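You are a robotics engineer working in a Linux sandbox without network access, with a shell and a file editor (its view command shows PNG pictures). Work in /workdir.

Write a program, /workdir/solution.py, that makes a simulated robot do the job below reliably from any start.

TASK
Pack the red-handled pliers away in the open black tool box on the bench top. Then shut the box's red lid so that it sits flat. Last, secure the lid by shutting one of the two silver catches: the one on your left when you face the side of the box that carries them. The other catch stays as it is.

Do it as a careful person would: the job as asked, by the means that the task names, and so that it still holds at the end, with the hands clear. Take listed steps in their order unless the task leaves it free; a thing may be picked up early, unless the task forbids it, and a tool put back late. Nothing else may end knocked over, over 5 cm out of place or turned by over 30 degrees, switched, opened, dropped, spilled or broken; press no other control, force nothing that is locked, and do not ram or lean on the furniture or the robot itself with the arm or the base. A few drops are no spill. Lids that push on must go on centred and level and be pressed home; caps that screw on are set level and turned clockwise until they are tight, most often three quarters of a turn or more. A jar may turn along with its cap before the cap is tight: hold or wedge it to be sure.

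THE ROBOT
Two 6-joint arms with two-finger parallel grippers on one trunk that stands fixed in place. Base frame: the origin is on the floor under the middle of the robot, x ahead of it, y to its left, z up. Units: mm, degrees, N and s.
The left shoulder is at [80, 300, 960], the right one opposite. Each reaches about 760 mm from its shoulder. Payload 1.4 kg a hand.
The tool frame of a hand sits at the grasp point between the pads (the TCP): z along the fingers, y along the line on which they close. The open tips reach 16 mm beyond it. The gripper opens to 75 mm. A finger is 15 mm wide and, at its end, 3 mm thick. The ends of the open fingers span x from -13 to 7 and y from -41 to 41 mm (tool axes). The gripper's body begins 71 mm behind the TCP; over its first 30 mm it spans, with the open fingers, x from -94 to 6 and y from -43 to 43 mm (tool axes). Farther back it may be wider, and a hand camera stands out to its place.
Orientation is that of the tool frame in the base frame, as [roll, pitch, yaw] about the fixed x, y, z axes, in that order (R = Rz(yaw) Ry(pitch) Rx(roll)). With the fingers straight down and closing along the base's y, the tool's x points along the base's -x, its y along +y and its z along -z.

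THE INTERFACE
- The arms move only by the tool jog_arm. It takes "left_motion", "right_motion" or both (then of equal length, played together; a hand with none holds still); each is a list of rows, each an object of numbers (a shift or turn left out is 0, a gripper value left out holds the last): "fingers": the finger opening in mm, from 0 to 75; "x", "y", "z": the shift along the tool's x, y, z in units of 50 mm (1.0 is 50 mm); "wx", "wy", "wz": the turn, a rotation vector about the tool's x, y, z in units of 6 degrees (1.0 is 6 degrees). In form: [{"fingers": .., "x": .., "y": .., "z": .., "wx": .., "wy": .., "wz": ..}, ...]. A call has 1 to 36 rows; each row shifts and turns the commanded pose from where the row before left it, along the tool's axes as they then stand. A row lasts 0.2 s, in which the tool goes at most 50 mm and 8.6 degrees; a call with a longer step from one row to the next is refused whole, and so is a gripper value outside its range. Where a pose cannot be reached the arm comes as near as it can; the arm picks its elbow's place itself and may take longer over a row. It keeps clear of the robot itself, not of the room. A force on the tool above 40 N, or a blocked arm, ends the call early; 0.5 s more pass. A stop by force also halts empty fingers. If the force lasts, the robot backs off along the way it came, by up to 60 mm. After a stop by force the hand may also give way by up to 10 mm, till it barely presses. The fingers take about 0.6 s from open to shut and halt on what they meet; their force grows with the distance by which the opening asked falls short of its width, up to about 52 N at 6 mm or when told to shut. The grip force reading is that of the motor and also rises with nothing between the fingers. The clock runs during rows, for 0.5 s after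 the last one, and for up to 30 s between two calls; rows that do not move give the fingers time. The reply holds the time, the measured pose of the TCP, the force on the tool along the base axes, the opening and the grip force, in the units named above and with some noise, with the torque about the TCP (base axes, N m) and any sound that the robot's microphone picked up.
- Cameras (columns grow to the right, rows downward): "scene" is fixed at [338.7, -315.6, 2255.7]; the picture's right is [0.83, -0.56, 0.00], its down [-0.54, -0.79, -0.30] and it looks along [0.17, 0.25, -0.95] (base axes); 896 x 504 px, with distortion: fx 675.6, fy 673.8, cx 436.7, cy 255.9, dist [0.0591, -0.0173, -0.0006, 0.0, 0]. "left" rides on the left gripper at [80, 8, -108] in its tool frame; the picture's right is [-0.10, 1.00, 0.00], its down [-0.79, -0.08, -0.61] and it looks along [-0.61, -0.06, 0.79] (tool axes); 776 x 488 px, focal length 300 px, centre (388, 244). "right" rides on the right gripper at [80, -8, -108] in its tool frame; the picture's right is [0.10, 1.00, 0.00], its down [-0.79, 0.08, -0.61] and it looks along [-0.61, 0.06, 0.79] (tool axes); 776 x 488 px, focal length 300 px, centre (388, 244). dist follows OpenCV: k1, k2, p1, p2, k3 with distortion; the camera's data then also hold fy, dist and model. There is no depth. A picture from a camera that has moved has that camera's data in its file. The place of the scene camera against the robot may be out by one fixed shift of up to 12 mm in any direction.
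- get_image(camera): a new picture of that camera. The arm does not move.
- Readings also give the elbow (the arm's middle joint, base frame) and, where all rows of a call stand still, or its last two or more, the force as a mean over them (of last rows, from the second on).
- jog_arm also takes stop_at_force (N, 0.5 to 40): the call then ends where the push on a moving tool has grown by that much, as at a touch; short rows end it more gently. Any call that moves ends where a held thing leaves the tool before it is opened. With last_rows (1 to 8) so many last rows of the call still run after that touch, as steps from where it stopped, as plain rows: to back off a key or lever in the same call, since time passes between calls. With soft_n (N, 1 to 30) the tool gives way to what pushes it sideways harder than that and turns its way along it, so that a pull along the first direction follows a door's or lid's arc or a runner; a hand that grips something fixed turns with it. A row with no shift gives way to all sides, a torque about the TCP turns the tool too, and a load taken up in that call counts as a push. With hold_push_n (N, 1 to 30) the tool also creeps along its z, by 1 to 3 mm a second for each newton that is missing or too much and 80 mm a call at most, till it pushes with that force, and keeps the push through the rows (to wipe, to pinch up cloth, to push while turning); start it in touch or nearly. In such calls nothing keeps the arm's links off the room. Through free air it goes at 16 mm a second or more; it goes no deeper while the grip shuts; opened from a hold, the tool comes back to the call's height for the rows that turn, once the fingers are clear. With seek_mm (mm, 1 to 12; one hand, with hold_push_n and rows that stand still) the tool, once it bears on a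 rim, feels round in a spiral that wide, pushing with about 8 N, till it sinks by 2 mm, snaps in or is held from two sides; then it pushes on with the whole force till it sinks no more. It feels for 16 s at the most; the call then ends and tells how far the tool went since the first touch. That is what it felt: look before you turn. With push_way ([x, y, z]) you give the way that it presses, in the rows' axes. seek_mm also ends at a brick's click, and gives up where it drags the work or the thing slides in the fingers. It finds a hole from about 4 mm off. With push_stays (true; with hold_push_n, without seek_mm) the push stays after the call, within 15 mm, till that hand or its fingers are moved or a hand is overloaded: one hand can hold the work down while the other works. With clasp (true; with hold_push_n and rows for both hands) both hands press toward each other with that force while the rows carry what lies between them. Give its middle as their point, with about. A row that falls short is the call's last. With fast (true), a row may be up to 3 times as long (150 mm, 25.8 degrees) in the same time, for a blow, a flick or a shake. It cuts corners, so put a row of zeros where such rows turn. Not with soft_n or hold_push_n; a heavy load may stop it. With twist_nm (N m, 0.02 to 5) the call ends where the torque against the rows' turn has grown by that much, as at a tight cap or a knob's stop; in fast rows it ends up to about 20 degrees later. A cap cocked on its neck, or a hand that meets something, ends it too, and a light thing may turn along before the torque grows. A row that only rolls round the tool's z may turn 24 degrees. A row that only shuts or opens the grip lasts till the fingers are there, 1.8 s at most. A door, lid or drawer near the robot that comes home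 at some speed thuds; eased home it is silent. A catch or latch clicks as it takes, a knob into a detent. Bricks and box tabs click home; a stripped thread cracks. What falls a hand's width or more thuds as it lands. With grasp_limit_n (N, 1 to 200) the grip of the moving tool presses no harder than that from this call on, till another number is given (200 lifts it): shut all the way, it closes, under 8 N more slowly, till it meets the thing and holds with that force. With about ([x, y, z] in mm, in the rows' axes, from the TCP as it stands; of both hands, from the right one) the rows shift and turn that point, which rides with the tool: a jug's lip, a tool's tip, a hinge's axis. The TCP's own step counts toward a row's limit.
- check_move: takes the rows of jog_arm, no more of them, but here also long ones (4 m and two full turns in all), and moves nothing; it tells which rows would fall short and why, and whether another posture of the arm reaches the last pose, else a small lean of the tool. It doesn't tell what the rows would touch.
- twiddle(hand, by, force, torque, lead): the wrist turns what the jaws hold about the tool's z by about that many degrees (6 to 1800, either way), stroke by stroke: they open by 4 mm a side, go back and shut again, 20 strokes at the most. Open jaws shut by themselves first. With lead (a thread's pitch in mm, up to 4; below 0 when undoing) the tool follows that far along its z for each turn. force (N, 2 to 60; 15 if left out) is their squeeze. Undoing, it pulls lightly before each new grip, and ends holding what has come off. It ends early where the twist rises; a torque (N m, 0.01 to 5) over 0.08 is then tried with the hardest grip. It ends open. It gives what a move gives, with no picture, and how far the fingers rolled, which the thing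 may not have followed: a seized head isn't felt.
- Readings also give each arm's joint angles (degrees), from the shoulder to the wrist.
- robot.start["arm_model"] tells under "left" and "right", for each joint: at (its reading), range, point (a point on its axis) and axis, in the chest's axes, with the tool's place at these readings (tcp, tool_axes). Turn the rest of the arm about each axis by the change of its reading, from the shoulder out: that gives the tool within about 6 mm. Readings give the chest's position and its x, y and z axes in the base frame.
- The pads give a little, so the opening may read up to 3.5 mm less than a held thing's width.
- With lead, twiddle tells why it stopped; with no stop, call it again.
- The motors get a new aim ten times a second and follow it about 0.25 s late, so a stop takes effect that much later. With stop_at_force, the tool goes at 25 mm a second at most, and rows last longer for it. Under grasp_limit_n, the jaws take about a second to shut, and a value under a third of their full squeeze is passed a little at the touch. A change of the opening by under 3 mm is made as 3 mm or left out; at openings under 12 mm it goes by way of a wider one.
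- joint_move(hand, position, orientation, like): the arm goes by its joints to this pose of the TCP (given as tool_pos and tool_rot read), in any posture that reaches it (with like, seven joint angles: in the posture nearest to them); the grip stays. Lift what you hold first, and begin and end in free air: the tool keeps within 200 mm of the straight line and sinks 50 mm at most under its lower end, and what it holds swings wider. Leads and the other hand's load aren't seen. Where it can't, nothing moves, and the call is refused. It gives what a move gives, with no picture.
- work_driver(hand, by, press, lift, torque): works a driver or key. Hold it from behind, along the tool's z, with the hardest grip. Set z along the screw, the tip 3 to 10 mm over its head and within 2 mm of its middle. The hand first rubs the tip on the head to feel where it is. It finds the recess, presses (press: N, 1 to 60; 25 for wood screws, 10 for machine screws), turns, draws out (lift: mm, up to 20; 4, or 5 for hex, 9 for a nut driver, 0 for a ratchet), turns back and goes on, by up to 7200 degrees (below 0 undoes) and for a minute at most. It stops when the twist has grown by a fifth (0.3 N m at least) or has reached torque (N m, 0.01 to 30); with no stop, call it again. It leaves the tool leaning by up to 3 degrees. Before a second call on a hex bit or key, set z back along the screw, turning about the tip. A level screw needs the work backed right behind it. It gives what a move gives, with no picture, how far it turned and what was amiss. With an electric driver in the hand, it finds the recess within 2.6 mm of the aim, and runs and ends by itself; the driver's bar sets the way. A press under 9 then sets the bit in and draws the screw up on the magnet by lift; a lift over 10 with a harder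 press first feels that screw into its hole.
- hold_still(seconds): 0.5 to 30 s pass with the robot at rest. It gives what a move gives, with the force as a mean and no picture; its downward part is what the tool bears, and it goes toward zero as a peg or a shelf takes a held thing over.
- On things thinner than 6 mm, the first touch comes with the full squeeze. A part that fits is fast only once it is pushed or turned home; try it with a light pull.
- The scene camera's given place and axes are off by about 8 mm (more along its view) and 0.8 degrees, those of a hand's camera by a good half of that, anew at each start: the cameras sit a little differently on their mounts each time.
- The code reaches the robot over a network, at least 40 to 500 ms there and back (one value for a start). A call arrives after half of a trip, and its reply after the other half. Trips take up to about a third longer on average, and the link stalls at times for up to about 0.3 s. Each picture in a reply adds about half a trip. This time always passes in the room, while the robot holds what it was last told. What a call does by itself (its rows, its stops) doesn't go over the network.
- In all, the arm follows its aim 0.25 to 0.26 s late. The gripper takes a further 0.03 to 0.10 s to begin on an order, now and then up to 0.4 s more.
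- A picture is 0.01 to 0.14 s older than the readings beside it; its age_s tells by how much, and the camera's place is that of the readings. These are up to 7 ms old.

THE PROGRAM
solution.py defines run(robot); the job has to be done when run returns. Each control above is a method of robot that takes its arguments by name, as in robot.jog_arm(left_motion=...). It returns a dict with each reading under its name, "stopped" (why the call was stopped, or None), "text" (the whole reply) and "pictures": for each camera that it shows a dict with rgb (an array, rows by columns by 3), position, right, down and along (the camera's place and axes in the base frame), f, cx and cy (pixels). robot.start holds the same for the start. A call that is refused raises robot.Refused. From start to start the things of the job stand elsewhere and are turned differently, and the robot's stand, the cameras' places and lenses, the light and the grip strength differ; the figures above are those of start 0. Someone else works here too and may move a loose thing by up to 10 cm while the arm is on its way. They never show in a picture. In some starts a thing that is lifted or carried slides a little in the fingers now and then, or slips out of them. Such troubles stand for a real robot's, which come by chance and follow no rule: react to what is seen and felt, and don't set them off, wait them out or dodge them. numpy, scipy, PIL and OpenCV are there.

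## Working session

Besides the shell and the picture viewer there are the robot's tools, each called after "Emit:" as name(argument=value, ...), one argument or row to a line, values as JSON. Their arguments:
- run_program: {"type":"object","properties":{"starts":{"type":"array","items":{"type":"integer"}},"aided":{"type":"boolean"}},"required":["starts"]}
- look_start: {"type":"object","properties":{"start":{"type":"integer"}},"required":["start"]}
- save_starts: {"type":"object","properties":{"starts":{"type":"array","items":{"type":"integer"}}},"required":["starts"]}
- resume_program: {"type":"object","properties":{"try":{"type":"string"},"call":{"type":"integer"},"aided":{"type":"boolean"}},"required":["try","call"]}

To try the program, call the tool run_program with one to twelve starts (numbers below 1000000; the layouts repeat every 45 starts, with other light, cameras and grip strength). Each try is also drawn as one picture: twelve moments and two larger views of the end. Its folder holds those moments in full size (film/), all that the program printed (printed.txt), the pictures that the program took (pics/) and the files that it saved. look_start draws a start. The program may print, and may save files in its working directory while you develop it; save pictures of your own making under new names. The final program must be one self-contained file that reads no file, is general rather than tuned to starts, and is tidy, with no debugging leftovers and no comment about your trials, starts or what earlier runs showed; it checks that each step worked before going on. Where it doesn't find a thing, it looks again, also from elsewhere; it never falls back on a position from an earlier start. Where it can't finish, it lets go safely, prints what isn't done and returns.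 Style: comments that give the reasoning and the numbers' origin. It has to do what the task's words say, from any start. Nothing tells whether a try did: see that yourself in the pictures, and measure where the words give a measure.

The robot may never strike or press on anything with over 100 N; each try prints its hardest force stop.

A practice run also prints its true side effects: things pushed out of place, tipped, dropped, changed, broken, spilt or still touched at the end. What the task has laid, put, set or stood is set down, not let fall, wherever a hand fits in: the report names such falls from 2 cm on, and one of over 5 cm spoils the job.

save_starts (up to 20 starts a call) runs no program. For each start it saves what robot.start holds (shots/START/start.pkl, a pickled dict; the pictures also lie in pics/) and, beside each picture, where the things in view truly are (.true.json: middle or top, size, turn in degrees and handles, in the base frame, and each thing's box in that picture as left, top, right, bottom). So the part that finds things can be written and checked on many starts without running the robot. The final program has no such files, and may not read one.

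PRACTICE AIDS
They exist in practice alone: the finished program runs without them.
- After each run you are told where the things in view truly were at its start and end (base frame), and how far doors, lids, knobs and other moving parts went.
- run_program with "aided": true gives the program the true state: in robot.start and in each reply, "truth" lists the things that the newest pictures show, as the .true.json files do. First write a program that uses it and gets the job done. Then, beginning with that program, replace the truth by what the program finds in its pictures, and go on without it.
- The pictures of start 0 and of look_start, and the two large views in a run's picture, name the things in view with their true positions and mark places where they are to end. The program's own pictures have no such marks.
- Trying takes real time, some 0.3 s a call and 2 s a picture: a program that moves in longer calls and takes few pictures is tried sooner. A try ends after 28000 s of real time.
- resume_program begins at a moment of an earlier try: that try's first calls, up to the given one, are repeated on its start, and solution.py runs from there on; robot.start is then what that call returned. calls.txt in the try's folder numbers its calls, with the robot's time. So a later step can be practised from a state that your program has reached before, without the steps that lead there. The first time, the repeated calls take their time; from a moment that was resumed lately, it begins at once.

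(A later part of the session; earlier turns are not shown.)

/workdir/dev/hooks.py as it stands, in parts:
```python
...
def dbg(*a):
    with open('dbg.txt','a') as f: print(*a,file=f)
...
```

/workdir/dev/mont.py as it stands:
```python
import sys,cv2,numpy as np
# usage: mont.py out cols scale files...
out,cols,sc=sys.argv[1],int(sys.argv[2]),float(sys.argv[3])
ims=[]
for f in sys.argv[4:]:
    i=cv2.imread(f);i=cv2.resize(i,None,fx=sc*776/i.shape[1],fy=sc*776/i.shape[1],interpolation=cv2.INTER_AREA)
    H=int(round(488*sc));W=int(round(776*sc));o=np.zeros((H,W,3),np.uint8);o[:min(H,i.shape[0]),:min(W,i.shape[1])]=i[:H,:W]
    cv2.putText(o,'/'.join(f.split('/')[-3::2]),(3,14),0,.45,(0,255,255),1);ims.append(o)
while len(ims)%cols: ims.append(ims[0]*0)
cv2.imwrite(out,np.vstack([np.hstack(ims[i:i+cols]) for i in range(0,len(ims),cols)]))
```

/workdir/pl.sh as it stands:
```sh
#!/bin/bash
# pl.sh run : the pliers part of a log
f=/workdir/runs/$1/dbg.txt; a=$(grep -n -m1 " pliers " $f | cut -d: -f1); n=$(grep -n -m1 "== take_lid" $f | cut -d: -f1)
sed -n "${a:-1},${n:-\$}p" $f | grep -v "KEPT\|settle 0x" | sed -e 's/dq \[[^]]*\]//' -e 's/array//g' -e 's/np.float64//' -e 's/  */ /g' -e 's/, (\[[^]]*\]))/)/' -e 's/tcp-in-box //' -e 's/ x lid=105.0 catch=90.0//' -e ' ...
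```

Emit:
run_program(
  starts=[17,18,20,21,22,23,25,26,27,28,29],
  aided=true,
)

```text
start 17: the program ran to its end; ended at 532 s after 222 calls; force stops 1, the hardest at 40 N; side effects: none; picture: runs/037_start17/film.png
truly, at the start (base frame, mm): pliers middle [745.0, -241.0, 868.0], turned 46.0 degrees; tool box top [694.0, 160.0, 863.0], turned -17.0 degrees; tool box lid middle [746.0, 328.0, 1078.0], turned to 105.0 degrees (shut 0.0, open 105.0); tool box left catch middle [545.0, 57.0, 939.0], turned to 90.0 degrees (shut 0.0, open 90.0); oily hose clamp middle [680.0, -376.0, 866.0], turned 0.0 degrees; rubber mallet middle [650.0, 550.0, 889.0], turned -80.0 degrees; tool box middle [694.0, 160.0, 921.0], turned -17.0 degrees; oily hose clamp middle [680.0, -506.0, 866.0], turned 0.0 degrees
truly, at the end (base frame, mm): pliers middle [614.0, -76.0, 868.0], turned 39.0 degrees; tool box top [694.0, 160.0, 863.0], turned -17.0 degrees; tool box lid middle [746.0, 328.0, 1078.0], turned to 105.0 degrees (shut 0.0, open 105.0); tool box left catch middle [545.0, 57.0, 939.0], turned to 90.0 degrees (shut 0.0, open 90.0); oily hose clamp middle [680.0, -376.0, 866.0], turned 0.0 degrees; rubber mallet middle [650.0, 550.0, 889.0], turned -80.0 degrees
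truly, parts that move: tool box lid turns from 0 (shut) to 105 (open) degrees: 105 at the start, 105 to 105 on the way, 105 at the end; tool box left catch turns from 0 (shut) to 90 (open) degrees: 90 at the start, 90 to 90 on the way, 90 at the end; tool box right catch turns from 0 (shut) to 90 (open) degrees: 90 at the start, 90 to 90 on the way, 90 at the end; ultrasonic bath timer knob turns from 0 (shut) to 270 (open) degrees: 0 at the start, 0 to 0 on the way, 0 at the end; spray bottle trigger turns from 0 (shut) to 20 (open) degrees: -0 at the start, -0 to -0 on the way, -0 at the end
trouble: the left hand does not get hold of the pliers
trouble: the left hand does not get hold of the pliers
trouble: the left hand does not get hold of the pliers
trouble: the left hand does not get hold of the pliers
Not done: packing the pliers, shutting the lid, shutting the left catch; the left hand does not get hold of the pliers.

start 18: the program ran to its end; ended at 369 s after 131 calls; force stops 0; side effects: none; picture: runs/037_start18/film.png
truly, at the start (base frame, mm): pliers middle [685.0, -256.0, 868.0], turned -80.0 degrees; tool box top [681.0, 66.0, 863.0], turned -31.0 degrees; tool box lid middle [771.0, 217.0, 1078.0], turned to 105.0 degrees (shut 0.0, open 105.0); tool box left catch middle [512.0, 1.0, 939.0], turned to 90.0 degrees (shut 0.0, open 90.0); rubber mallet middle [650.0, 500.0, 889.0], turned -80.0 degrees; oily hose clamp middle [680.0, -426.0, 866.0], turned 0.0 degrees; tool box right catch middle [704.0, -114.0, 939.0], turned to 90.0 degrees (shut 0.0, open 90.0); tool box middle [681.0, 66.0, 921.0], turned -31.0 degrees; oily hose clamp middle [680.0, -556.0, 866.0], turned 0.0 degrees; greasy bearing middle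 [600.0, -700.0, 866.0], turned 0.0 degrees
truly, at the end (base frame, mm): tool box lid middle [679.0, 62.0, 1026.0], turned to -0.0 degrees (shut 0.0, open 105.0); tool box left catch middle [523.0, 19.0, 986.0], turned to 0.0 degrees (shut 0.0, open 90.0); rubber mallet middle [650.0, 500.0, 889.0], turned -80.0 degrees; oily hose clamp middle [680.0, -426.0, 866.0], turned 0.0 degrees
truly, parts that move: tool box lid turns from 0 (shut) to 105 (open) degrees: 105 at the start, -0 to 105 on the way, -0 at the end; tool box left catch turns from 0 (shut) to 90 (open) degrees: 90 at the start, -0 to 90 on the way, 0 at the end; tool box right catch turns from 0 (shut) to 90 (open) degrees: 90 at the start, 90 to 90 on the way, 90 at the end; ultrasonic bath timer knob turns from 0 (shut) to 270 (open) degrees: 0 at the start, 0 to 0 on the way, 0 at the end

start 20: the program ran to its end; ended at 334 s after 143 calls; force stops 1, the hardest at 40 N; side effects: none; picture: runs/037_start20/film.png
truly, at the start (base frame, mm): pliers middle [660.0, -310.0, 868.0], turned 19.0 degrees; tool box top [691.0, -36.0, 863.0], turned 18.0 degrees; tool box lid middle [637.0, 131.0, 1078.0], turned to 105.0 degrees (shut 0.0, open 105.0); tool box left catch middle [628.0, -206.0, 939.0], turned to 90.0 degrees (shut 0.0, open 90.0); rubber mallet middle [650.0, 350.0, 889.0], turned -80.0 degrees; tool box middle [691.0, -36.0, 921.0], turned 18.0 degrees; oily hose clamp middle [680.0, -576.0, 866.0], turned 0.0 degrees; vice screw bar middle [465.0, 700.0, 906.0], turned to -0.0 degrees (shut 0.0, open 200.0); vice jaw middle [540.0, 700.0, 930.0], slid to -0.0 (shut 0.0, open 80.0)
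truly, at the end (base frame, mm): tool box lid middle [691.0, -38.0, 1026.0], turned to -0.0 degrees (shut 0.0, open 105.0); tool box left catch middle [619.0, -182.0, 986.0], turned to 0.0 degrees (shut 0.0, open 90.0); rubber mallet middle [650.0, 350.0, 889.0], turned -80.0 degrees; vice screw bar middle [465.0, 700.0, 906.0], turned to -0.0 degrees (shut 0.0, open 200.0)
truly, parts that move: tool box lid turns from 0 (shut) to 105 (open) degrees: 105 at the start, -0 to 105 on the way, -0 at the end; tool box left catch turns from 0 (shut) to 90 (open) degrees: 90 at the start, -0 to 90 on the way, 0 at the end; vice screw bar turns from 0 (shut) to 200 (open) degrees: -0 at the start, -0 to -0 on the way, -0 at the end; vice jaw slides from 0 (shut) to 80 (open) mm: -0 at the start, -0 to -0 on the way, -0 at the end; tool box right catch turns from 0 (shut) to 90 (open) degrees: 90 at the start, 90 to 90 on the way, 90 at the end; ultrasonic bath timer knob turns from 0 (shut) to 270 (open) degrees: 0 at the start, 0 to 0 on the way, 0 at the end

start 21: the program ran to its end; ended at 288 s after 116 calls; force stops 0; side effects: none; picture: runs/037_start21/film.png
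truly, at the start (base frame, mm): pliers middle [693.0, -345.0, 868.0], turned -146.0 degrees; tool box top [680.0, 99.0, 863.0], turned 21.0 degrees; tool box lid middle [617.0, 263.0, 1078.0], turned to 105.0 degrees (shut 0.0, open 105.0); tool box left catch middle [626.0, -74.0, 939.0], turned to 90.0 degrees (shut 0.0, open 90.0); oily hose clamp middle [680.0, -476.0, 866.0], turned 0.0 degrees; rubber mallet middle [650.0, 450.0, 889.0], turned -80.0 degrees; oily hose clamp middle [680.0, -606.0, 866.0], turned 0.0 degrees; tool box middle [680.0, 99.0, 921.0], turned 21.0 degrees
truly, at the end (base frame, mm): tool box lid middle [681.0, 95.0, 1026.0], turned to -0.0 degrees (shut 0.0, open 105.0); tool box left catch middle [618.0, -53.0, 986.0], turned to 0.0 degrees (shut 0.0, open 90.0); rubber mallet middle [650.0, 450.0, 889.0], turned -80.0 degrees
truly, parts that move: tool box lid turns from 0 (shut) to 105 (open) degrees: 105 at the start, -0 to 105 on the way, -0 at the end; tool box left catch turns from 0 (shut) to 90 (open) degrees: 90 at the start, -0 to 90 on the way, 0 at the end; tool box right catch turns from 0 (shut) to 90 (open) degrees: 90 at the start, 90 to 90 on the way, 90 at the end; ultrasonic bath timer knob turns from 0 (shut) to 270 (open) degrees: 0 at the start, 0 to 0 on the way, 0 at the end

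start 22: the program ran to its end; ended at 280 s after 119 calls; force stops 0; side effects: none; picture: runs/037_start22/film.png
truly, at the start (base frame, mm): pliers middle [670.0, -185.0, 868.0], turned -127.0 degrees; tool box top [707.0, 194.0, 863.0], turned 18.0 degrees; tool box lid middle [654.0, 361.0, 1078.0], turned to 105.0 degrees (shut 0.0, open 105.0); tool box left catch middle [643.0, 24.0, 939.0], turned to 90.0 degrees (shut 0.0, open 90.0); oily hose clamp middle [680.0, -376.0, 866.0], turned 0.0 degrees; oily hose clamp middle [680.0, -506.0, 866.0], turned 0.0 degrees; rubber mallet middle [650.0, 550.0, 889.0], turned -80.0 degrees; greasy bearing middle [600.0, -650.0, 866.0], turned 0.0 degrees; tool box middle [707.0, 194.0, 921.0], turned 18.0 degrees
truly, at the end (base frame, mm): tool box lid middle [708.0, 191.0, 1026.0], turned to -0.0 degrees (shut 0.0, open 105.0); tool box left catch middle [637.0, 46.0, 986.0], turned to 0.0 degrees (shut 0.0, open 90.0); rubber mallet middle [650.0, 550.0, 889.0], turned -80.0 degrees; oily hose clamp middle [680.0, -376.0, 866.0], turned 0.0 degrees
truly, parts that move: tool box lid turns from 0 (shut) to 105 (open) degrees: 105 at the start, -0 to 105 on the way, -0 at the end; tool box left catch turns from 0 (shut) to 90 (open) degrees: 90 at the start, -0 to 90 on the way, 0 at the end; tool box right catch turns from 0 (shut) to 90 (open) degrees: 90 at the start, 90 to 90 on the way, 90 at the end

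start 23: the program ran to its end; ended at 264 s after 107 calls; force stops 0; side effects: none; picture: runs/037_start23/film.png
truly, at the start (base frame, mm): pliers middle [746.0, -262.0, 868.0], turned 169.0 degrees; tool box top [679.0, -35.0, 863.0], turned -4.0 degrees; tool box lid middle [691.0, 140.0, 1078.0], turned to 105.0 degrees (shut 0.0, open 105.0); tool box left catch middle [558.0, -170.0, 939.0], turned to 90.0 degrees (shut 0.0, open 90.0); rubber mallet middle [600.0, 500.0, 889.0], turned -80.0 degrees; oily hose clamp middle [630.0, -426.0, 866.0], turned 0.0 degrees; oily hose clamp middle [630.0, -556.0, 866.0], turned 0.0 degrees; tool box middle [679.0, -35.0, 921.0], turned -4.0 degrees; tool box right catch middle [781.0, -185.0, 939.0], turned to 90.0 degrees (shut 0.0, open 90.0); steel angle bracket middle [810.0, 350.0, 885.0], turned -70.0 degrees; greasy bearing middle [550.0, -700.0, 866.0], turned 0.0 degrees
truly, at the end (base frame, mm): tool box lid middle [680.0, -41.0, 1026.0], turned to -0.0 degrees (shut 0.0, open 105.0); tool box left catch middle [562.0, -151.0, 986.0], turned to 0.0 degrees (shut 0.0, open 90.0); rubber mallet middle [600.0, 500.0, 889.0], turned -80.0 degrees; oily hose clamp middle [630.0, -426.0, 866.0], turned 0.0 degrees; oily hose clamp middle [630.0, -556.0, 866.0], turned 0.0 degrees
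truly, parts that move: tool box lid turns from 0 (shut) to 105 (open) degrees: 105 at the start, -0 to 105 on the way, -0 at the end; tool box left catch turns from 0 (shut) to 90 (open) degrees: 90 at the start, -0 to 90 on the way, 0 at the end; tool box right catch turns from 0 (shut) to 90 (open) degrees: 90 at the start, 90 to 90 on the way, 90 at the end; ultrasonic bath timer knob turns from 0 (shut) to 270 (open) degrees: 0 at the start, 0 to 0 on the way, 0 at the end; spray bottle trigger turns from 0 (shut) to 20 (open) degrees: -0 at the start, -0 to -0 on the way, -0 at the end; ultrasonic bath power button slides from 0 (shut) to 2 (open) mm: -0 at the start, -0 to -0 on the way, -0 at the end

start 25: the program ran to its end; ended at 266 s after 113 calls; force stops 0; side effects: none; picture: runs/037_start25/film.png
truly, at the start (base frame, mm): pliers middle [584.0, -216.0, 868.0], turned 120.0 degrees; tool box top [701.0, 96.0, 863.0], turned 21.0 degrees; tool box lid middle [639.0, 260.0, 1078.0], turned to 105.0 degrees (shut 0.0, open 105.0); tool box left catch middle [646.0, -77.0, 939.0], turned to 90.0 degrees (shut 0.0, open 90.0); rubber mallet middle [600.0, 500.0, 889.0], turned -80.0 degrees; oily hose clamp middle [630.0, -426.0, 866.0], turned 0.0 degrees; oily hose clamp middle [630.0, -556.0, 866.0], turned 0.0 degrees; tool box middle [701.0, 96.0, 921.0], turned 21.0 degrees
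truly, at the end (base frame, mm): tool box lid middle [702.0, 92.0, 1026.0], turned to -0.0 degrees (shut 0.0, open 105.0); tool box left catch middle [639.0, -56.0, 986.0], turned to 0.0 degrees (shut 0.0, open 90.0); rubber mallet middle [600.0, 500.0, 889.0], turned -80.0 degrees
truly, parts that move: tool box lid turns from 0 (shut) to 105 (open) degrees: 105 at the start, -0 to 105 on the way, -0 at the end; tool box left catch turns from 0 (shut) to 90 (open) degrees: 90 at the start, -0 to 90 on the way, 0 at the end; tool box right catch turns from 0 (shut) to 90 (open) degrees: 90 at the start, 90 to 90 on the way, 90 at the end; ultrasonic bath timer knob turns from 0 (shut) to 270 (open) degrees: 0 at the start, 0 to 0 on the way, 0 at the end; ultrasonic bath power button slides from 0 (shut) to 2 (open) mm: -0 at the start, -0 to -0 on the way, -0 at the end

start 26: the program ran to its end; ended at 285 s after 109 calls; force stops 0; side effects: none; picture: runs/037_start26/film.png
truly, at the start (base frame, mm): pliers middle [640.0, -294.0, 868.0], turned 38.0 degrees; tool box top [682.0, 5.0, 863.0], turned -17.0 degrees; tool box lid middle [733.0, 173.0, 1078.0], turned to 105.0 degrees (shut 0.0, open 105.0); tool box left catch middle [533.0, -100.0, 939.0], turned to 90.0 degrees (shut 0.0, open 90.0); rubber mallet middle [650.0, 450.0, 889.0], turned -80.0 degrees; oily hose clamp middle [680.0, -476.0, 866.0], turned 0.0 degrees; tool box right catch middle [748.0, -164.0, 939.0], turned to 90.0 degrees (shut 0.0, open 90.0); tool box middle [682.0, 5.0, 921.0], turned -17.0 degrees; oily hose clamp middle [680.0, -606.0, 866.0], turned 0.0 degrees
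truly, at the end (base frame, mm): tool box lid middle [681.0, 1.0, 1026.0], turned to -0.0 degrees (shut 0.0, open 105.0); tool box left catch middle [540.0, -77.0, 986.0], turned to 0.0 degrees (shut 0.0, open 90.0); rubber mallet middle [650.0, 450.0, 889.0], turned -80.0 degrees
truly, parts that move: tool box lid turns from 0 (shut) to 105 (open) degrees: 105 at the start, -0 to 105 on the way, -0 at the end; tool box left catch turns from 0 (shut) to 90 (open) degrees: 90 at the start, -0 to 90 on the way, 0 at the end; tool box right catch turns from 0 (shut) to 90 (open) degrees: 90 at the start, 90 to 90 on the way, 90 at the end

start 27: the program ran to its end; ended at 296 s after 126 calls; force stops 0; side effects: none; picture: runs/037_start27/film.png
truly, at the start (base frame, mm): pliers middle [684.0, -181.0, 868.0], turned -75.0 degrees; tool box top [685.0, 169.0, 863.0], turned -8.0 degrees; tool box lid middle [710.0, 343.0, 1078.0], turned to 105.0 degrees (shut 0.0, open 105.0); tool box left catch middle [554.0, 43.0, 939.0], turned to 90.0 degrees (shut 0.0, open 90.0); oily hose clamp middle [630.0, -426.0, 866.0], turned 0.0 degrees; rubber mallet middle [600.0, 500.0, 889.0], turned -80.0 degrees; oily hose clamp middle [630.0, -556.0, 866.0], turned 0.0 degrees; tool box middle [685.0, 169.0, 921.0], turned -8.0 degrees; greasy bearing middle [550.0, -700.0, 866.0], turned 0.0 degrees
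truly, at the end (base frame, mm): tool box lid middle [685.0, 166.0, 1026.0], turned to -0.0 degrees (shut 0.0, open 105.0); tool box left catch middle [557.0, 67.0, 986.0], turned to 0.0 degrees (shut 0.0, open 90.0); rubber mallet middle [600.0, 500.0, 889.0], turned -80.0 degrees; oily hose clamp middle [630.0, -426.0, 866.0], turned 0.0 degrees; oily hose clamp middle [630.0, -556.0, 866.0], turned 0.0 degrees
truly, parts that move: tool box lid turns from 0 (shut) to 105 (open) degrees: 105 at the start, -0 to 105 on the way, -0 at the end; tool box left catch turns from 0 (shut) to 90 (open) degrees: 90 at the start, -0 to 90 on the way, 0 at the end; tool box right catch turns from 0 (shut) to 90 (open) degrees: 90 at the start, 90 to 90 on the way, 90 at the end; ultrasonic bath timer knob turns from 0 (shut) to 270 (open) degrees: 0 at the start, 0 to 0 on the way, 0 at the end

start 28: the program ran to its end; ended at 349 s after 129 calls; force stops 0; side effects: none; picture: runs/037_start28/film.png
truly, at the start (base frame, mm): pliers middle [624.0, -259.0, 868.0], turned 47.0 degrees; tool box top [714.0, 10.0, 863.0], turned 14.0 degrees; tool box lid middle [672.0, 180.0, 1078.0], turned to 105.0 degrees (shut 0.0, open 105.0); tool box left catch middle [640.0, -156.0, 939.0], turned to 90.0 degrees (shut 0.0, open 90.0); rubber mallet middle [650.0, 450.0, 889.0], turned -80.0 degrees; oily hose clamp middle [680.0, -476.0, 866.0], turned 0.0 degrees; oily hose clamp middle [680.0, -606.0, 866.0], turned 0.0 degrees; tool box middle [714.0, 10.0, 921.0], turned 14.0 degrees
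truly, at the end (base frame, mm): tool box lid middle [715.0, 6.0, 1026.0], turned to -0.0 degrees (shut 0.0, open 105.0); tool box left catch middle [635.0, -134.0, 986.0], turned to 0.0 degrees (shut 0.0, open 90.0); rubber mallet middle [650.0, 450.0, 889.0], turned -80.0 degrees
truly, parts that move: tool box lid turns from 0 (shut) to 105 (open) degrees: 105 at the start, -0 to 105 on the way, -0 at the end; tool box left catch turns from 0 (shut) to 90 (open) degrees: 90 at the start, -0 to 90 on the way, 0 at the end; tool box right catch turns from 0 (shut) to 90 (open) degrees: 90 at the start, 90 to 90 on the way, 90 at the end

start 29: the program ran to its end; ended at 302 s after 123 calls; force stops 0; side effects: none; picture: runs/037_start29/film.png
truly, at the start (base frame, mm): pliers middle [671.0, -328.0, 868.0], turned 69.0 degrees; tool box top [706.0, 47.0, 863.0], turned -31.0 degrees; tool box lid middle [796.0, 198.0, 1078.0], turned to 105.0 degrees (shut 0.0, open 105.0); tool box left catch middle [537.0, -19.0, 939.0], turned to 90.0 degrees (shut 0.0, open 90.0); rubber mallet middle [650.0, 450.0, 889.0], turned -80.0 degrees; oily hose clamp middle [680.0, -476.0, 866.0], turned 0.0 degrees; tool box right catch middle [729.0, -133.0, 939.0], turned to 90.0 degrees (shut 0.0, open 90.0); tool box middle [706.0, 47.0, 921.0], turned -31.0 degrees; oily hose clamp middle [680.0, -606.0, 866.0], turned 0.0 degrees
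truly, at the end (base frame, mm): tool box lid middle [704.0, 43.0, 1026.0], turned to -0.0 degrees (shut 0.0, open 105.0); tool box left catch middle [548.0, -1.0, 986.0], turned to 0.0 degrees (shut 0.0, open 90.0); rubber mallet middle [650.0, 450.0, 889.0], turned -80.0 degrees
truly, parts that move: tool box lid turns from 0 (shut) to 105 (open) degrees: 105 at the start, -0 to 105 on the way, -0 at the end; tool box left catch turns from 0 (shut) to 90 (open) degrees: 90 at the start, -0 to 90 on the way, 0 at the end; tool box right catch turns from 0 (shut) to 90 (open) degrees: 90 at the start, 90 to 90 on the way, 90 at the end; ultrasonic bath timer knob turns from 0 (shut) to 270 (open) degrees: 0 at the start, 0 to 0 on the way, 0 at the end; ultrasonic bath power button slides from 0 (shut) to 2 (open) mm: -0 at the start, -0 to -0 on the way, -0 at the end; spray bottle trigger turns from 0 (shut) to 20 (open) degrees: -0 at the start, -0 to -0 on the way, -0 at the end
```

```bash
cd /workdir && cat > ev.sh <<'E'
#!/bin/bash
# ev.sh 037 : events of all starts of a run
for r in /workdir/runs/$1_*; do echo "== $(basename $r): $(grep -h "^==" $r/dbg.txt | awk '{printf "%s ", $2}' | sed -e 's/take_lid lower_lid/LID/g' -e 's/shut_catch hold_box raise_catch press_catch/CATCH/g')"; grep -h "TROUBLE\|STOP/TEXT" $r/dbg.txt | grep -v "None \['heard: \(thud\|click\)'\]" | sed -e 's/; the commanded pose is now the measured one//' -e 's/STOP.TEXT//' | cut -c1-${2:-170} | head -${3:-8}; grep -h " pliers " $r/dbg.txt | tail -1 | cut -c1-120; done
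E
chmod +x ev.sh; ./ev.sh 037
```

```text
== 037_start17: nudge nudge pick_up pick_up hand_over hand_over hand_over hand_over lay_down 
   #57 ['right']  stopped in row 4 (right hand): the force on the tool passed its limit at 40 N (the readings are from after the stop) []
TROUBLE pack_pliers the left hand does not get hold of the pliers
TROUBLE pack_pliers the left hand does not get hold of the pliers
TROUBLE pack_pliers the left hand does not get hold of the pliers
TROUBLE pack_pliers the left hand does not get hold of the pliers
 #198 see_load False 49 81 moved [ 0.  0.  0.  0.  0. -0.] pliers at [ 610.7 -145.1  970.4]
== 037_start18: nudge pick_up hand_over lay_down LID CATCH 
   #75 ['left']  None ['left hand out of reach, approached as far as the arm can: row 1 (row 1: the arm is stretched; short by 0.0 mm and 3.0 degrees)']
   #125 ['left']  stopped in row 6 (left hand): the held thing left the tool []
 #80 pliers True (65, 92) tries 16 [697.3  48.5 157. ] 1 [([714.0, 55.0, 872.0], 158.0)]
== 037_start20: pick_up nudge nudge pick_up lay_down LID CATCH 
   #66 ['right']  stopped in row 7 (right hand): the force on the tool passed its limit at 40 N (the readings are from after the stop) []
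   #131 ['left', 'right']  stopped in row 8 (right hand): the arm was blocked ['heard: click']
   #135 ['right']  None ["right hand out of reach, approached as far as the arm can: row 5 (row 5: the arm can't take that pose from this posture; short by 6.0 mm and 0.0
 #84 pliers True (58, 92) tries 16 [698.8   1.8  42.8] 0 [([718.0, -7.0, 872.0], 42.0)]
== 037_start21: pick_up hand_over lay_down LID CATCH 
   #110 ['left']  stopped in row 5 (left hand): the held thing left the tool []
 #61 pliers True (72, 92) tries 16 [634.9 101.1 174. ] 0 [([618.0, 101.0, 872.0], 175.0)]
== 037_start22: pick_up hand_over lay_down LID CATCH 
   #109 ['left', 'right']  stopped in row 7 (right hand): the arm was blocked ['heard: click']
 #67 pliers True (76, 92) tries 8 [731.7 182.8  -0.6] 0 [([719.0, 171.0, 872.0], -2.0)]
== 037_start23: pick_up lay_down LID CATCH 
   #43 ['right']  None ['right hand out of reach, approached as far as the arm can: row 1 (row 1: the arm is stretched; short by 0.0 mm and 3.0 degrees)']
   #101 ['left']  stopped in row 3 (left hand): the held thing left the tool []
 #48 pliers True (65, 92) tries 16 [ 714.4  -18.3 -165.3] 0 [([721.0, -4.0, 872.0], -164.0)]
== 037_start25: pick_up hand_over lay_down LID CATCH 
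   #107 ['left']  stopped in row 5 (left hand): the held thing left the tool []
 #61 pliers True (67, 92) tries 16 [740.1  85.5 178. ] 0 [([739.0, 84.0, 872.0], 180.0)]
== 037_start26: pick_up hand_over lay_down LID CATCH 
   #103 ['left']  stopped in row 4 (left hand): the held thing left the tool []
 #59 pliers True (65, 92) tries 16 [ 721.4  -38.6 -185.1] 0 [([720.0, -32.0, 872.0], 176.0)]
== 037_start27: nudge pick_up hand_over lay_down LID CATCH 
   #75 ['left']  None ["left hand out of reach, approached as far as the arm can: row 1 (row 1: the arm can't take that pose from this posture; short by 0.0 mm and 3.0 de
 #80 pliers True (71, 92) tries 16 [728.7 152.3 170.8] 0 [([740.0, 167.0, 872.0], 170.0)]
== 037_start28: pick_up nudge pick_up lay_down LID CATCH 
   #119 ['left', 'right']  stopped in row 7 (right hand): the arm was blocked ['heard: click']
 #67 pliers True (66, 92) tries 16 [762.5  22.9 165.3] 0 [([755.0, 26.0, 872.0], 165.0)]
== 037_start29: nudge pick_up hand_over lay_down LID CATCH 
   #113 ['left', 'right']  stopped in row 8 (left hand): the arm was blocked ['heard: click']
 #74 pliers True (64, 92) tries 16 [752.7  29.2 131.7] 0 [([758.0, 39.0, 872.0], 132.0)]
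```

```bash
cd /workdir && ./pl.sh 037_start17 175 | head -90
```

```text
 #28 pliers True (77, 92) tries 8 [ 750.7 -234.1 45.6] 0 [([745, -241, 868], 46)]
 #29 t=88 r to [ 655. -194.4 984.1] err [3.9 1.2 5.9] F [-12.8, -4.6, -3.1] w 75 
 #30 look right False (19, 21) tries 1 box [705.6 162. -17.7] moved [0. 0. 0.] [0.1 2.2 1.6 0.8 2.3 0.3]
 #30 pliers True (80, 92) tries 1 [ 745.2 -233.1 43.8] 0 [([745, -241, 868], 46)]
== nudge #30 [ -1. -46. 65.] [ 0. 48. -45.]
 #31 grip right (0,) {} -> 0 38.0
 #32 t=96 r to [ 722.9 -298.2 908.1] err [ 0.6 -0.6 -8. ] F [6.6, 0.7, 1.2] w 0 
 #33 settle 1x err [-1.4 -0.4 0.4]
 #34 t=101 r to [ 734.7 -297.6 871.4] err [ 1.6 1.1 -0.2] F [11, 0.8, 0.5] w 0 
 #35 t=103 r to [ 736.3 -296.5 871.2] err [-6.5 1.2 -7.2] F [3.4, 0.4, 2.5] w 0 ('push', [0, 0, -2])
 #36 t=107 r to [ 680.4 -239.5 865.4] err [ 2.8 -6.6 1.3] F [8.8, -0.2, 0.9] w 0 ('push', [0, 0, -2])
 #37 t=109 r to [ 683.2 -246.1 866.7] err [-1.1 -1.4 1.7] F [0.1, -0.2, -1.5] w 0 
 #38 t=112 r to [ 670.1 -247.8 905. ] err [-1.6 -1.1 -1.9] F [4.6, 0, -0.1] w 0 
 #39 truth pliers@[744, -246, 868]/42.0/1 ol box@[694, 160, 921]/-17.0/0
 #40 t=119 r to [ 640.7 -243.6 1011.5] err [-0.9 -2. -6.9] F [9.7, -2.1, 4.2] w 0 
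 #41 look right False (0, 0) tries 1 box [704.9 161.2 -17.9] moved [0. 0. 0.] [-0. 2.1 1.4 0.8 2.5 0.2]
 #41 pliers True (60, 70) tries 17 [ 743.6 -242.2 36.1] 9 [([744, -246, 868], 42)]
== nudge #41 [ -1. -22. 40.] [ 0. 48. -65.]
 #42 grip right (0,) {} -> 0 38.0
 #43 t=131 r to [ 733.7 -294.8 908.1] err [0.8 2.1 4.9] F [-3.6, -0.4, 0.3] w 0 
 #45 settle 2x err [1.9 0.9 1.9]
 #46 t=138 r to [ 745.6 -294. 871.4] err [ 1.1 -0.3 5. ] F [-7.6, -0.6, -0.3] w 0 
 #47 t=140 r to [ 746.7 -294.3 876.3] err [ -4.5 -0.3 -12.7] F [10.1, 0.6, 4] w 0 ('push', [0, 0, -2])
 #48 t=143 r to [ 709.1 -250.9 865.4] err [ 4.9 -14.1 -0.7] F [13.5, -0.4, 2.7] w 0 ('push', [0, 0, -2])
 #49 t=145 r to [ 714. -265. 864.6] err [ 1.9 -1.3 6.9] F [-7, -0.9, -0.7] w 0 
 #50 t=148 r to [ 703.7 -266.6 907.9] err [ 0.3 -1.1 -7.2] F [8.1, 0.9, 0.2] w 0 
 #51 truth pliers@[733, -230, 868]/38.0/1 ol box@[694, 160, 921]/-17.0/0
 #52 t=155 r to [ 632.8 -255.3 1011.6] err [-1.6 -1.4 -3.2] F [2.7, -0.8, 2.3] w 0 
 #53 look right False (0, 0) tries 1 box [705.2 163.2 -17.8] moved [0. 0. 0.] [0.2 2.1 1.4 0.1 2.1 0.2]
 #53 pliers True (86, 92) tries 1 [ 734.6 -229.2 36.7] 0 [([733, -230, 868], 38)]
== pick_up #53 [-46. 0. 43. -4.]
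 #54 grip right ((75),) {} -> 75 0.1
 #55 t=163 r to [ 682.2 -266.8 909.9] err [-1.9 -0.5 -1. ] F [-12.2, 0.4, -3.7] w 75 
 #56 look right True (43, 43) tries 1 box [705.2 162.8 -17.8] moved [-2.3 2.2 0.2] [0.3 2.1 1.4 0.5 1.4 0.6]
 #56 pliers True (77, 92) tries 1 [ 735. -226.5 37.5] 0 [([733, -230, 868], 38)]
 #57 ['right'] STOP/TEXT stopped in row 4 (right hand): the force on the tool passed its limit at 40 N (the readings are from after the stop); the commanded pose is now the me
 #57 t=166 r to [ 683.1 -264.8 909.9] err [-17.8 -1.2 -39.1] F [-9.8, 0.5, -5.6] w 75 
 #61 settle 4x err [ 0.1 -0.8 11.4]
 #62 t=179 r to [ 692.3 -258.9 872.2] err [18.2 1.9 53.1] F [-13.5, 0.2, -4.1] w 75 
 #63 grip right (0,) {} -> 0 41.5
 #64 grip right ((75),) {} -> 75 0.1
 #65 t=186 r to [ 683.1 -264.8 909.9] err [12. 1.5 41.6] F [-4.1, -0.1, -0.9] w 75 
 #66 truth pliers@[733, -230, 868]/38.0/1 ol box@[694, 160, 921]/-17.0/0
 #67 fix_aim right True
 #68 t=193 r to [ 648.1 -283.7 1010.7] err [-1.7 1.3 -6.8] F [9.7, -2.1, 2.4] w 75 
 #69 look right False (0, 0) tries 1 box [705.2 162.8 -17.8] moved [0. 0. 0.] [0.3 2.1 1.5 0.7 1.5 0.8]
 #69 pliers True (85, 89) tries 1 [ 731.5 -229.8 37. ] 0 [([733, -230, 868], 38)]
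== pick_up #69 [-46. 0. 43. -4.]
 #70 grip right ((75),) {} -> 75 0.0
 #71 t=202 r to [ 679.3 -267.7 909.9] err [ 3.3 -0.8 6. ] F [3, -0.6, 2] w 75 
 #72 look right True (36, 36) tries 1 box [705.1 162.5 -17.8] moved [-1.3 -0. 1.1] [0.3 2.1 1.3 0.7 1.1 2.1]
 #72 pliers True (69, 92) tries 17 [ 724.1 -229.4 36.9] 0 [([733, -230, 868], 38)]
 #73 t=208 r to [ 671.8 -267.2 909.9] err [ 0.6 -0.4 -2.9] F [15.2, -0.8, 2.6] w 75 
 #77 settle 4x err [ 4.7 -0.1 8.7]
 #78 t=218 r to [ 681. -261.3 872.2] err [ 2.6 -1.9 7.7] F [-2.4, -0.8, 1] w 75 
 #79 t=220 r to [ 683.6 -263.2 879.9] err [ -6. -1.1 -11.7] F [-2.8, -1.3, 1] w 75 ('push', [0, 0, -2])
 #80 grip right (0,) {} -> 54.5 56.2
 #81 t=225 r to [ 671.8 -267.2 909.9] err [ 1.9 -2.3 3.8] F [10.2, -0.1, -1.6] w 54.5 
 #82 truth pliers@[729, -232, 910]/42.0/2 ol box@[694, 160, 921]/-17.0/0
 plan_lay right -10.6
 plan_lay left 23.0
 plan_lay left 23.4
== hand_over #82 0 
 #83 grip left (75,) {} -> 75 0.1
 #84 t=234 r to [ 657.8 -185.7 960.4] err [ 1.7 -1. -10.3] F [4.4, -0.9, -2.3] w 54.5 
 #85 fix_aim left True
 #86 t=241 l to [ 584.1 -50.3 1016. ] err [-0.4 1.8 1.6] F [-5.2, 3.7, -0.7] w 75 
 #87 see_load False 53 92 moved [0. 0. 0. 0. 0. 0.] pliers at [ 652.3 -134.3 961.3]
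 #88 truth pliers@[677, -125, 970]/107.0/58 ol box@[694, 160, 921]/-17.0/0
 #89 t=244 l to [610.6 -63. 997.4] err [-0.9 1. 2.4] F [-7.5, 4.9, -1.7] w 75 
 #90 t=247 l to [637.3 -75.9 978.8] err [-0.8 0.7 3.5] F [-7.9, 5.7, -0.4] w 75 
 #91 grip left (0,) {} -> 0 42.3
 #92 grip left (75,) {} -> 74.5 0.1
 #93 t=253 l to [ 583.9 -50.2 1016. ] err [ 0.9 -1. -5.5] F [1.7, -1.8, 0.4] w 74.5 
 #94 t=256 l to [ 583. -49.7 1015.7] err [-1.7 1.6 -8. ] F [-1.5, 0.7, -1.7] w 74.5 
 #95 see_load False 52 92 moved [0. 0. 0. 0. 0. 0.] pliers at [ 651.6 -133.7 960.9]
 #96 truth pliers@[676, -124, 970]/107.0/58 ol box@[694, 160, 921]/-17.0/0
 #97 t=260 l to [609.7 -62.4 997. ] err [-1.1 0.8 3. ] F [-5.8, 4.2, -1] w 74.5 
 #98 settle 1x err [ 1.9 -1.3 1.5]
 #99 t=264 l to [636.4 -75.3 978.4] err [ 0.2 -1.3 -0.2] F [-7.5, 6.2, -1] w 74.5 
 #100 grip left (0,) {} -> 0 41.3
 #101 grip left (75,) {} -> 74.5 0.1
 #102 t=270 l to [ 583. -49.6 1015.7] err [ 1.6 -0.7 -8.9] F [5.8, -3.2, 0.6] w 74.5 
 #103 t=273 l to [ 582.4 -49.5 1015.7] err [-0.9 0.5 -6.1] F [-0.8, 0.7, 0.1] w 74.5 
 #104 see_load False 50 92 moved [0. 0. 0. 0. 0. 0.] pliers at [ 651. -133.4 961. ]
 #105 truth pliers@[676, -124, 970]/107.0/58 ol box@[694, 160, 921]/-17.0/0
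 #106 t=277 l to [609. -62.2 997.1] err [-1.2 0.9 1.5] F [-5.6, 4.4, -1] w 74.5 
 #107 t=279 l to [635.8 -75. 978.4] err [-1.1 0.8 2.9] F [-7.2, 5.2, -0.8] w 74.5 
 #108 grip left (0,) {} -> 0 40.7
 #109 grip left (75,) {} -> 75 0.0
```

```bash
cd /workdir && grep "look\|mount" runs/037_start17/dbg.txt | head -16 | sed -e 's/, array([^)]*)//' -e 's/  */ /g' | cut -c1-170; grep -n " #5[5-8] " runs/037_start17/dbg.txt | cut -c1-200; cd runs/037_start17; python3 ../../dev/mont.py /tmp/m.png 2 1 v056_pliers.jpg v072_pliers.jpg v087_load.jpg v095_load.jpg
```

```text
 #1 look scene True (139, 185) tries 7 box [703.5 167.5 -16.9] tcp-in-box moved [-624.7 -364.3 0. ] 
 #4 look scene True (148, 196) tries 1 box [701.2 169.1 -17. ] tcp-in-box moved [ 3.5 -2.3 0. ] 
 #8 look left True (90, 102) tries 1 box [698.8 170.3 -17.1] tcp-in-box moved [7.8 4.3 9.8] [-0.1 -0.2 -0.4 -2. 2. 0.1]
 #10 look left True (119, 146) tries 1 box [706.8 169.9 -17.1] tcp-in-box moved [-5. 0.4 -3.3] [ 0.1 0. -0.1 -3. 2.6 -0.5]
 #12 look left True (195, 225) tries 1 box [705.9 169.8 -17.1] tcp-in-box moved [ 0.8 0.4 -1.2] [ 0. 0.2 -0.1 -3. 2.5 -0.2]
 mount left True 68 72 [ 1.9 -1.6 6.3 0.1 0. 0. ]
 #16 look right True (150, 158) tries 1 box [707.3 164.4 -17.3] tcp-in-box moved [ 6.6 -3.3 -21.3] [-0.1 1.4 1.2 1.6 2.3 0.2]
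 #18 look right False (49, 99) tries 8 box [707.3 164.4 -17.3] tcp-in-box moved [0. 0. 0.] [-0.1 1.4 1.2 1.6 2.3 0.2]
 #20 look right True (78, 112) tries 1 box [707.2 164.4 -17.4] tcp-in-box moved [-0.1 -0.1 -0.8] [-0.1 1.4 1.2 1.8 2.2 -0. ]
 mount right True 70 72 [-1.9 2.7 -2. -0. -0.1 -0.2]
 #22 look right True (139, 156) tries 1 box [705.5 158.4 -17.8] tcp-in-box moved [ 0.4 -1. -1.7] [0. 2. 1.7 1.4 2.6 0.2]
 #24 look right True (66, 105) tries 8 box [683.2 164.7 -18.9] tcp-in-box moved [24.7 -3.4 -0.1] [0.1 2.1 1.6 1.4 2.6 0.1]
 #26 look right True (84, 126) tries 1 box [686.6 163. -18.7] tcp-in-box moved [-8.3 -2.2 7.2] [-0.2 1.8 1.3 1.7 0.8 -0.3]
 mount right True 68 72 [-1.9 3. -2.2 -0.1 -0.1 -0.2]
 #28 look scene True (142, 196) tries 1 box [706.1 160.8 -17.6] tcp-in-box moved [ 0.1 -0.5 0. ] 
 #30 look right False (19, 21) tries 1 box [705.6 162. -17.7] tcp-in-box moved [0. 0. 0.] [0.1 2.2 1.6 0.8 2.3 0.3]
67:   #55 t=163 r to [ 682.2 -266.8  909.9] err [-1.9 -0.5 -1. ] dq [-0.1 -0.7  1.4 -0.5 -0.3  0. ] F [-12.2, 0.4, -3.7] w 75.0 
68: #56 look right True (43, 43, array([ 0.6, -0.4, -0.5,  0.1, -0.2,  0. ,  0. ])) tries 1 box [705.2 162.8 -17.8] tcp-in-box moved [-2.3  2.2  0.2] [0.3 2.1 1.4 0.5 1.4 0.6]
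69: #56 pliers True (77, 92) tries 1 [ 735.  -226.5   37.5] 0 [([733.0, -230.0, 868.0], 38.0)]
70:   #57 ['right'] STOP/TEXT stopped in row 4 (right hand): the force on the tool passed its limit at 40 N (the readings are from after the stop); the commanded pose is now the measured one []
71:   #57 t=166 r to [ 683.1 -264.8  909.9] err [-17.8  -1.2 -39.1] dq [-0.2  1.   4.5  0.7 -0.3  0.1] F [-9.8, 0.5, -5.6] w 75.0 
```

View /tmp/m.png

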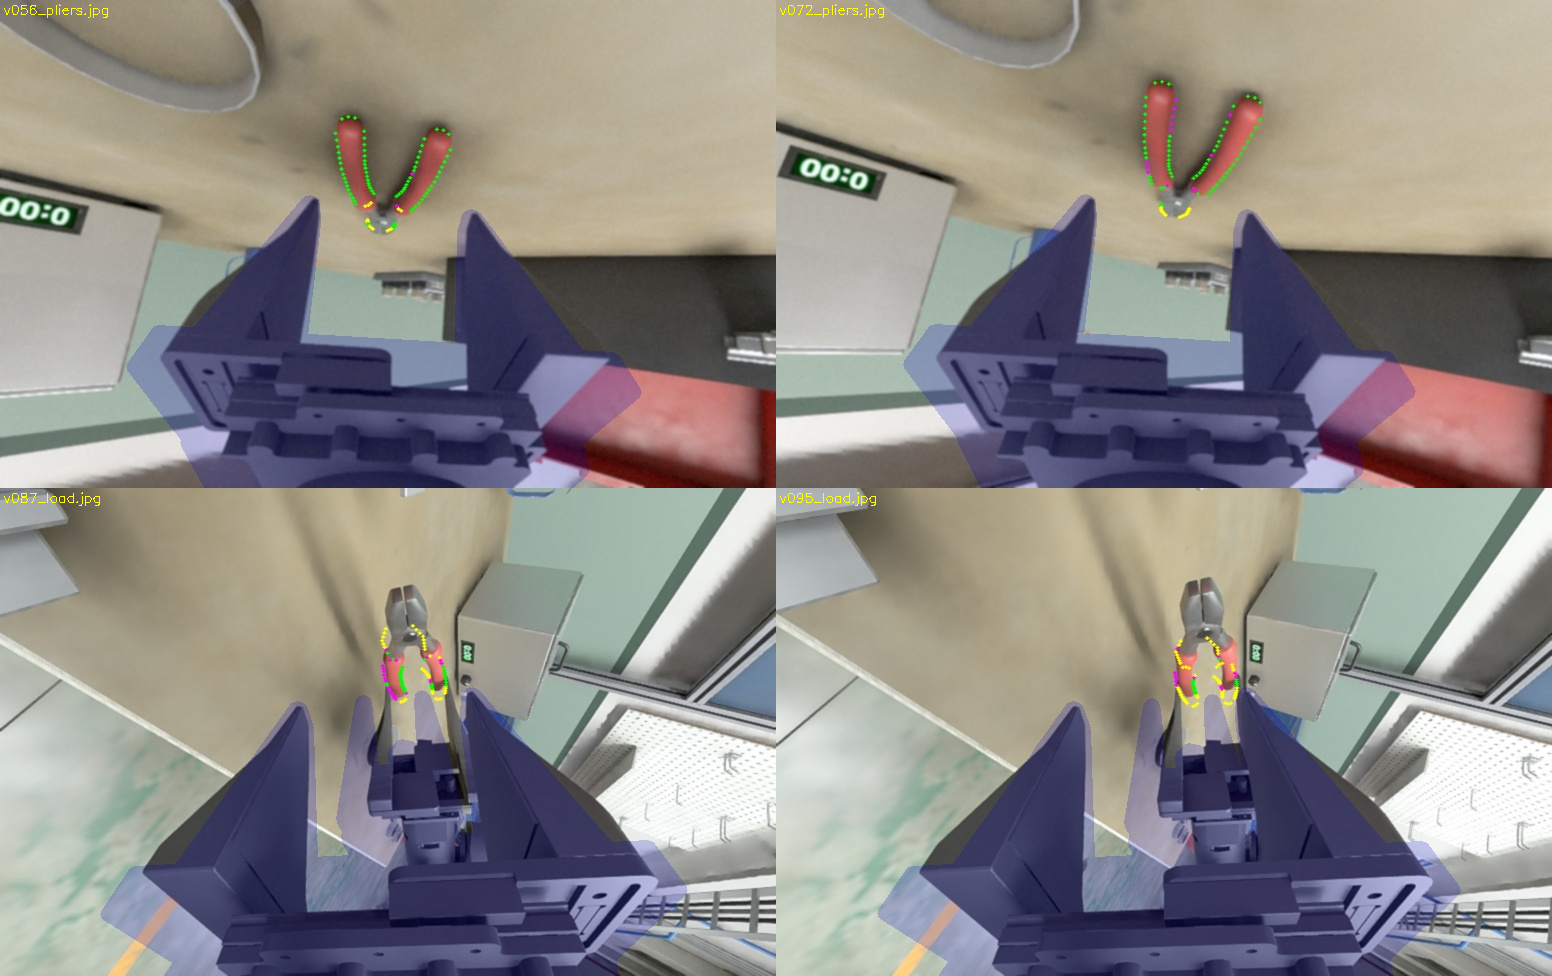

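```bash
cd /workdir/runs/037_start17; python3 ../../dev/mont.py /tmp/m.png 2 1 v016_right.jpg v018_right.jpg v020_right.jpg v022_right.jpg v024_right.jpg v026_right.jpg; grep " r to " dbg.txt | head -9 | cut -c1-170
```

```text
   #3 t=7 r to [ 327.6 -301.3  923.3] err [-0.6 -0.3 -1.2] dq [-0.1  0.4 -0.1  0.2  0.  -0.1] F [3.6, 0.5, 1.4] w 75.0 
   #5 t=10 r to [ 270. -340. 1010.] err [-1.3 -0.1 -0.2] dq [-0.   0.1 -0.   0.3 -0.1 -0.5] F [2.8, 0.5, 1.1] w 75.0 
   #15 t=41 r to [ 399.6 -138.4 1191. ] err [2.  0.5 0.2] dq [ 0.1  0.3 -0.3 -0.1  0.3  0.1] F [-2.2, -1.3, -3.9] w 75.0 
   #17 t=46 r to [ 434.1  138.9 1119.7] err [-0.8 -0.6  2.1] dq [ 0.  -0.2 -0.2  0.5 -0.1  0.3] F [-1.7, -4.4, -1.5] w 75.0 
   #19 t=52 r to [ 513.2  -56.2 1157.5] err [ 0.4 -0.9  0.5] dq [-0.1 -0.1  0.  -0.  -0.   0. ] F [5.8, 3.3, 4.5] w 75.0 
   #21 t=57 r to [ 357.5 -145.5 1212.6] err [-1.5 -1.6 -2.5] dq [-0.1 -0.2  0.4  0.3  0.   0.1] F [2.1, 1.1, 3.8] w 75.0 
   #23 t=62 r to [ 413.8  139.9 1159.3] err [-0.6 -0.6  2.4] dq [-0.  -0.3  0.  -0.  -0.3  0.3] F [1.1, -0.8, 0.5] w 75.0 
   #25 t=72 r to [ 525.3 -114.2 1143.8] err [ 2.9 -0.6 -3. ] dq [-0.1  0.6 -0.4  0.   0.2  0.1] F [-1.9, 2.0, -1.4] w 75.0 
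   #27 t=81 r to [ 270. -340. 1010.] err [ 0.6 -2.7  0.8] dq [-0.8  0.5 -0.6  0.4 -0.4 -0.8] F [3.2, 1.0, 2.5] w 75.0 
```

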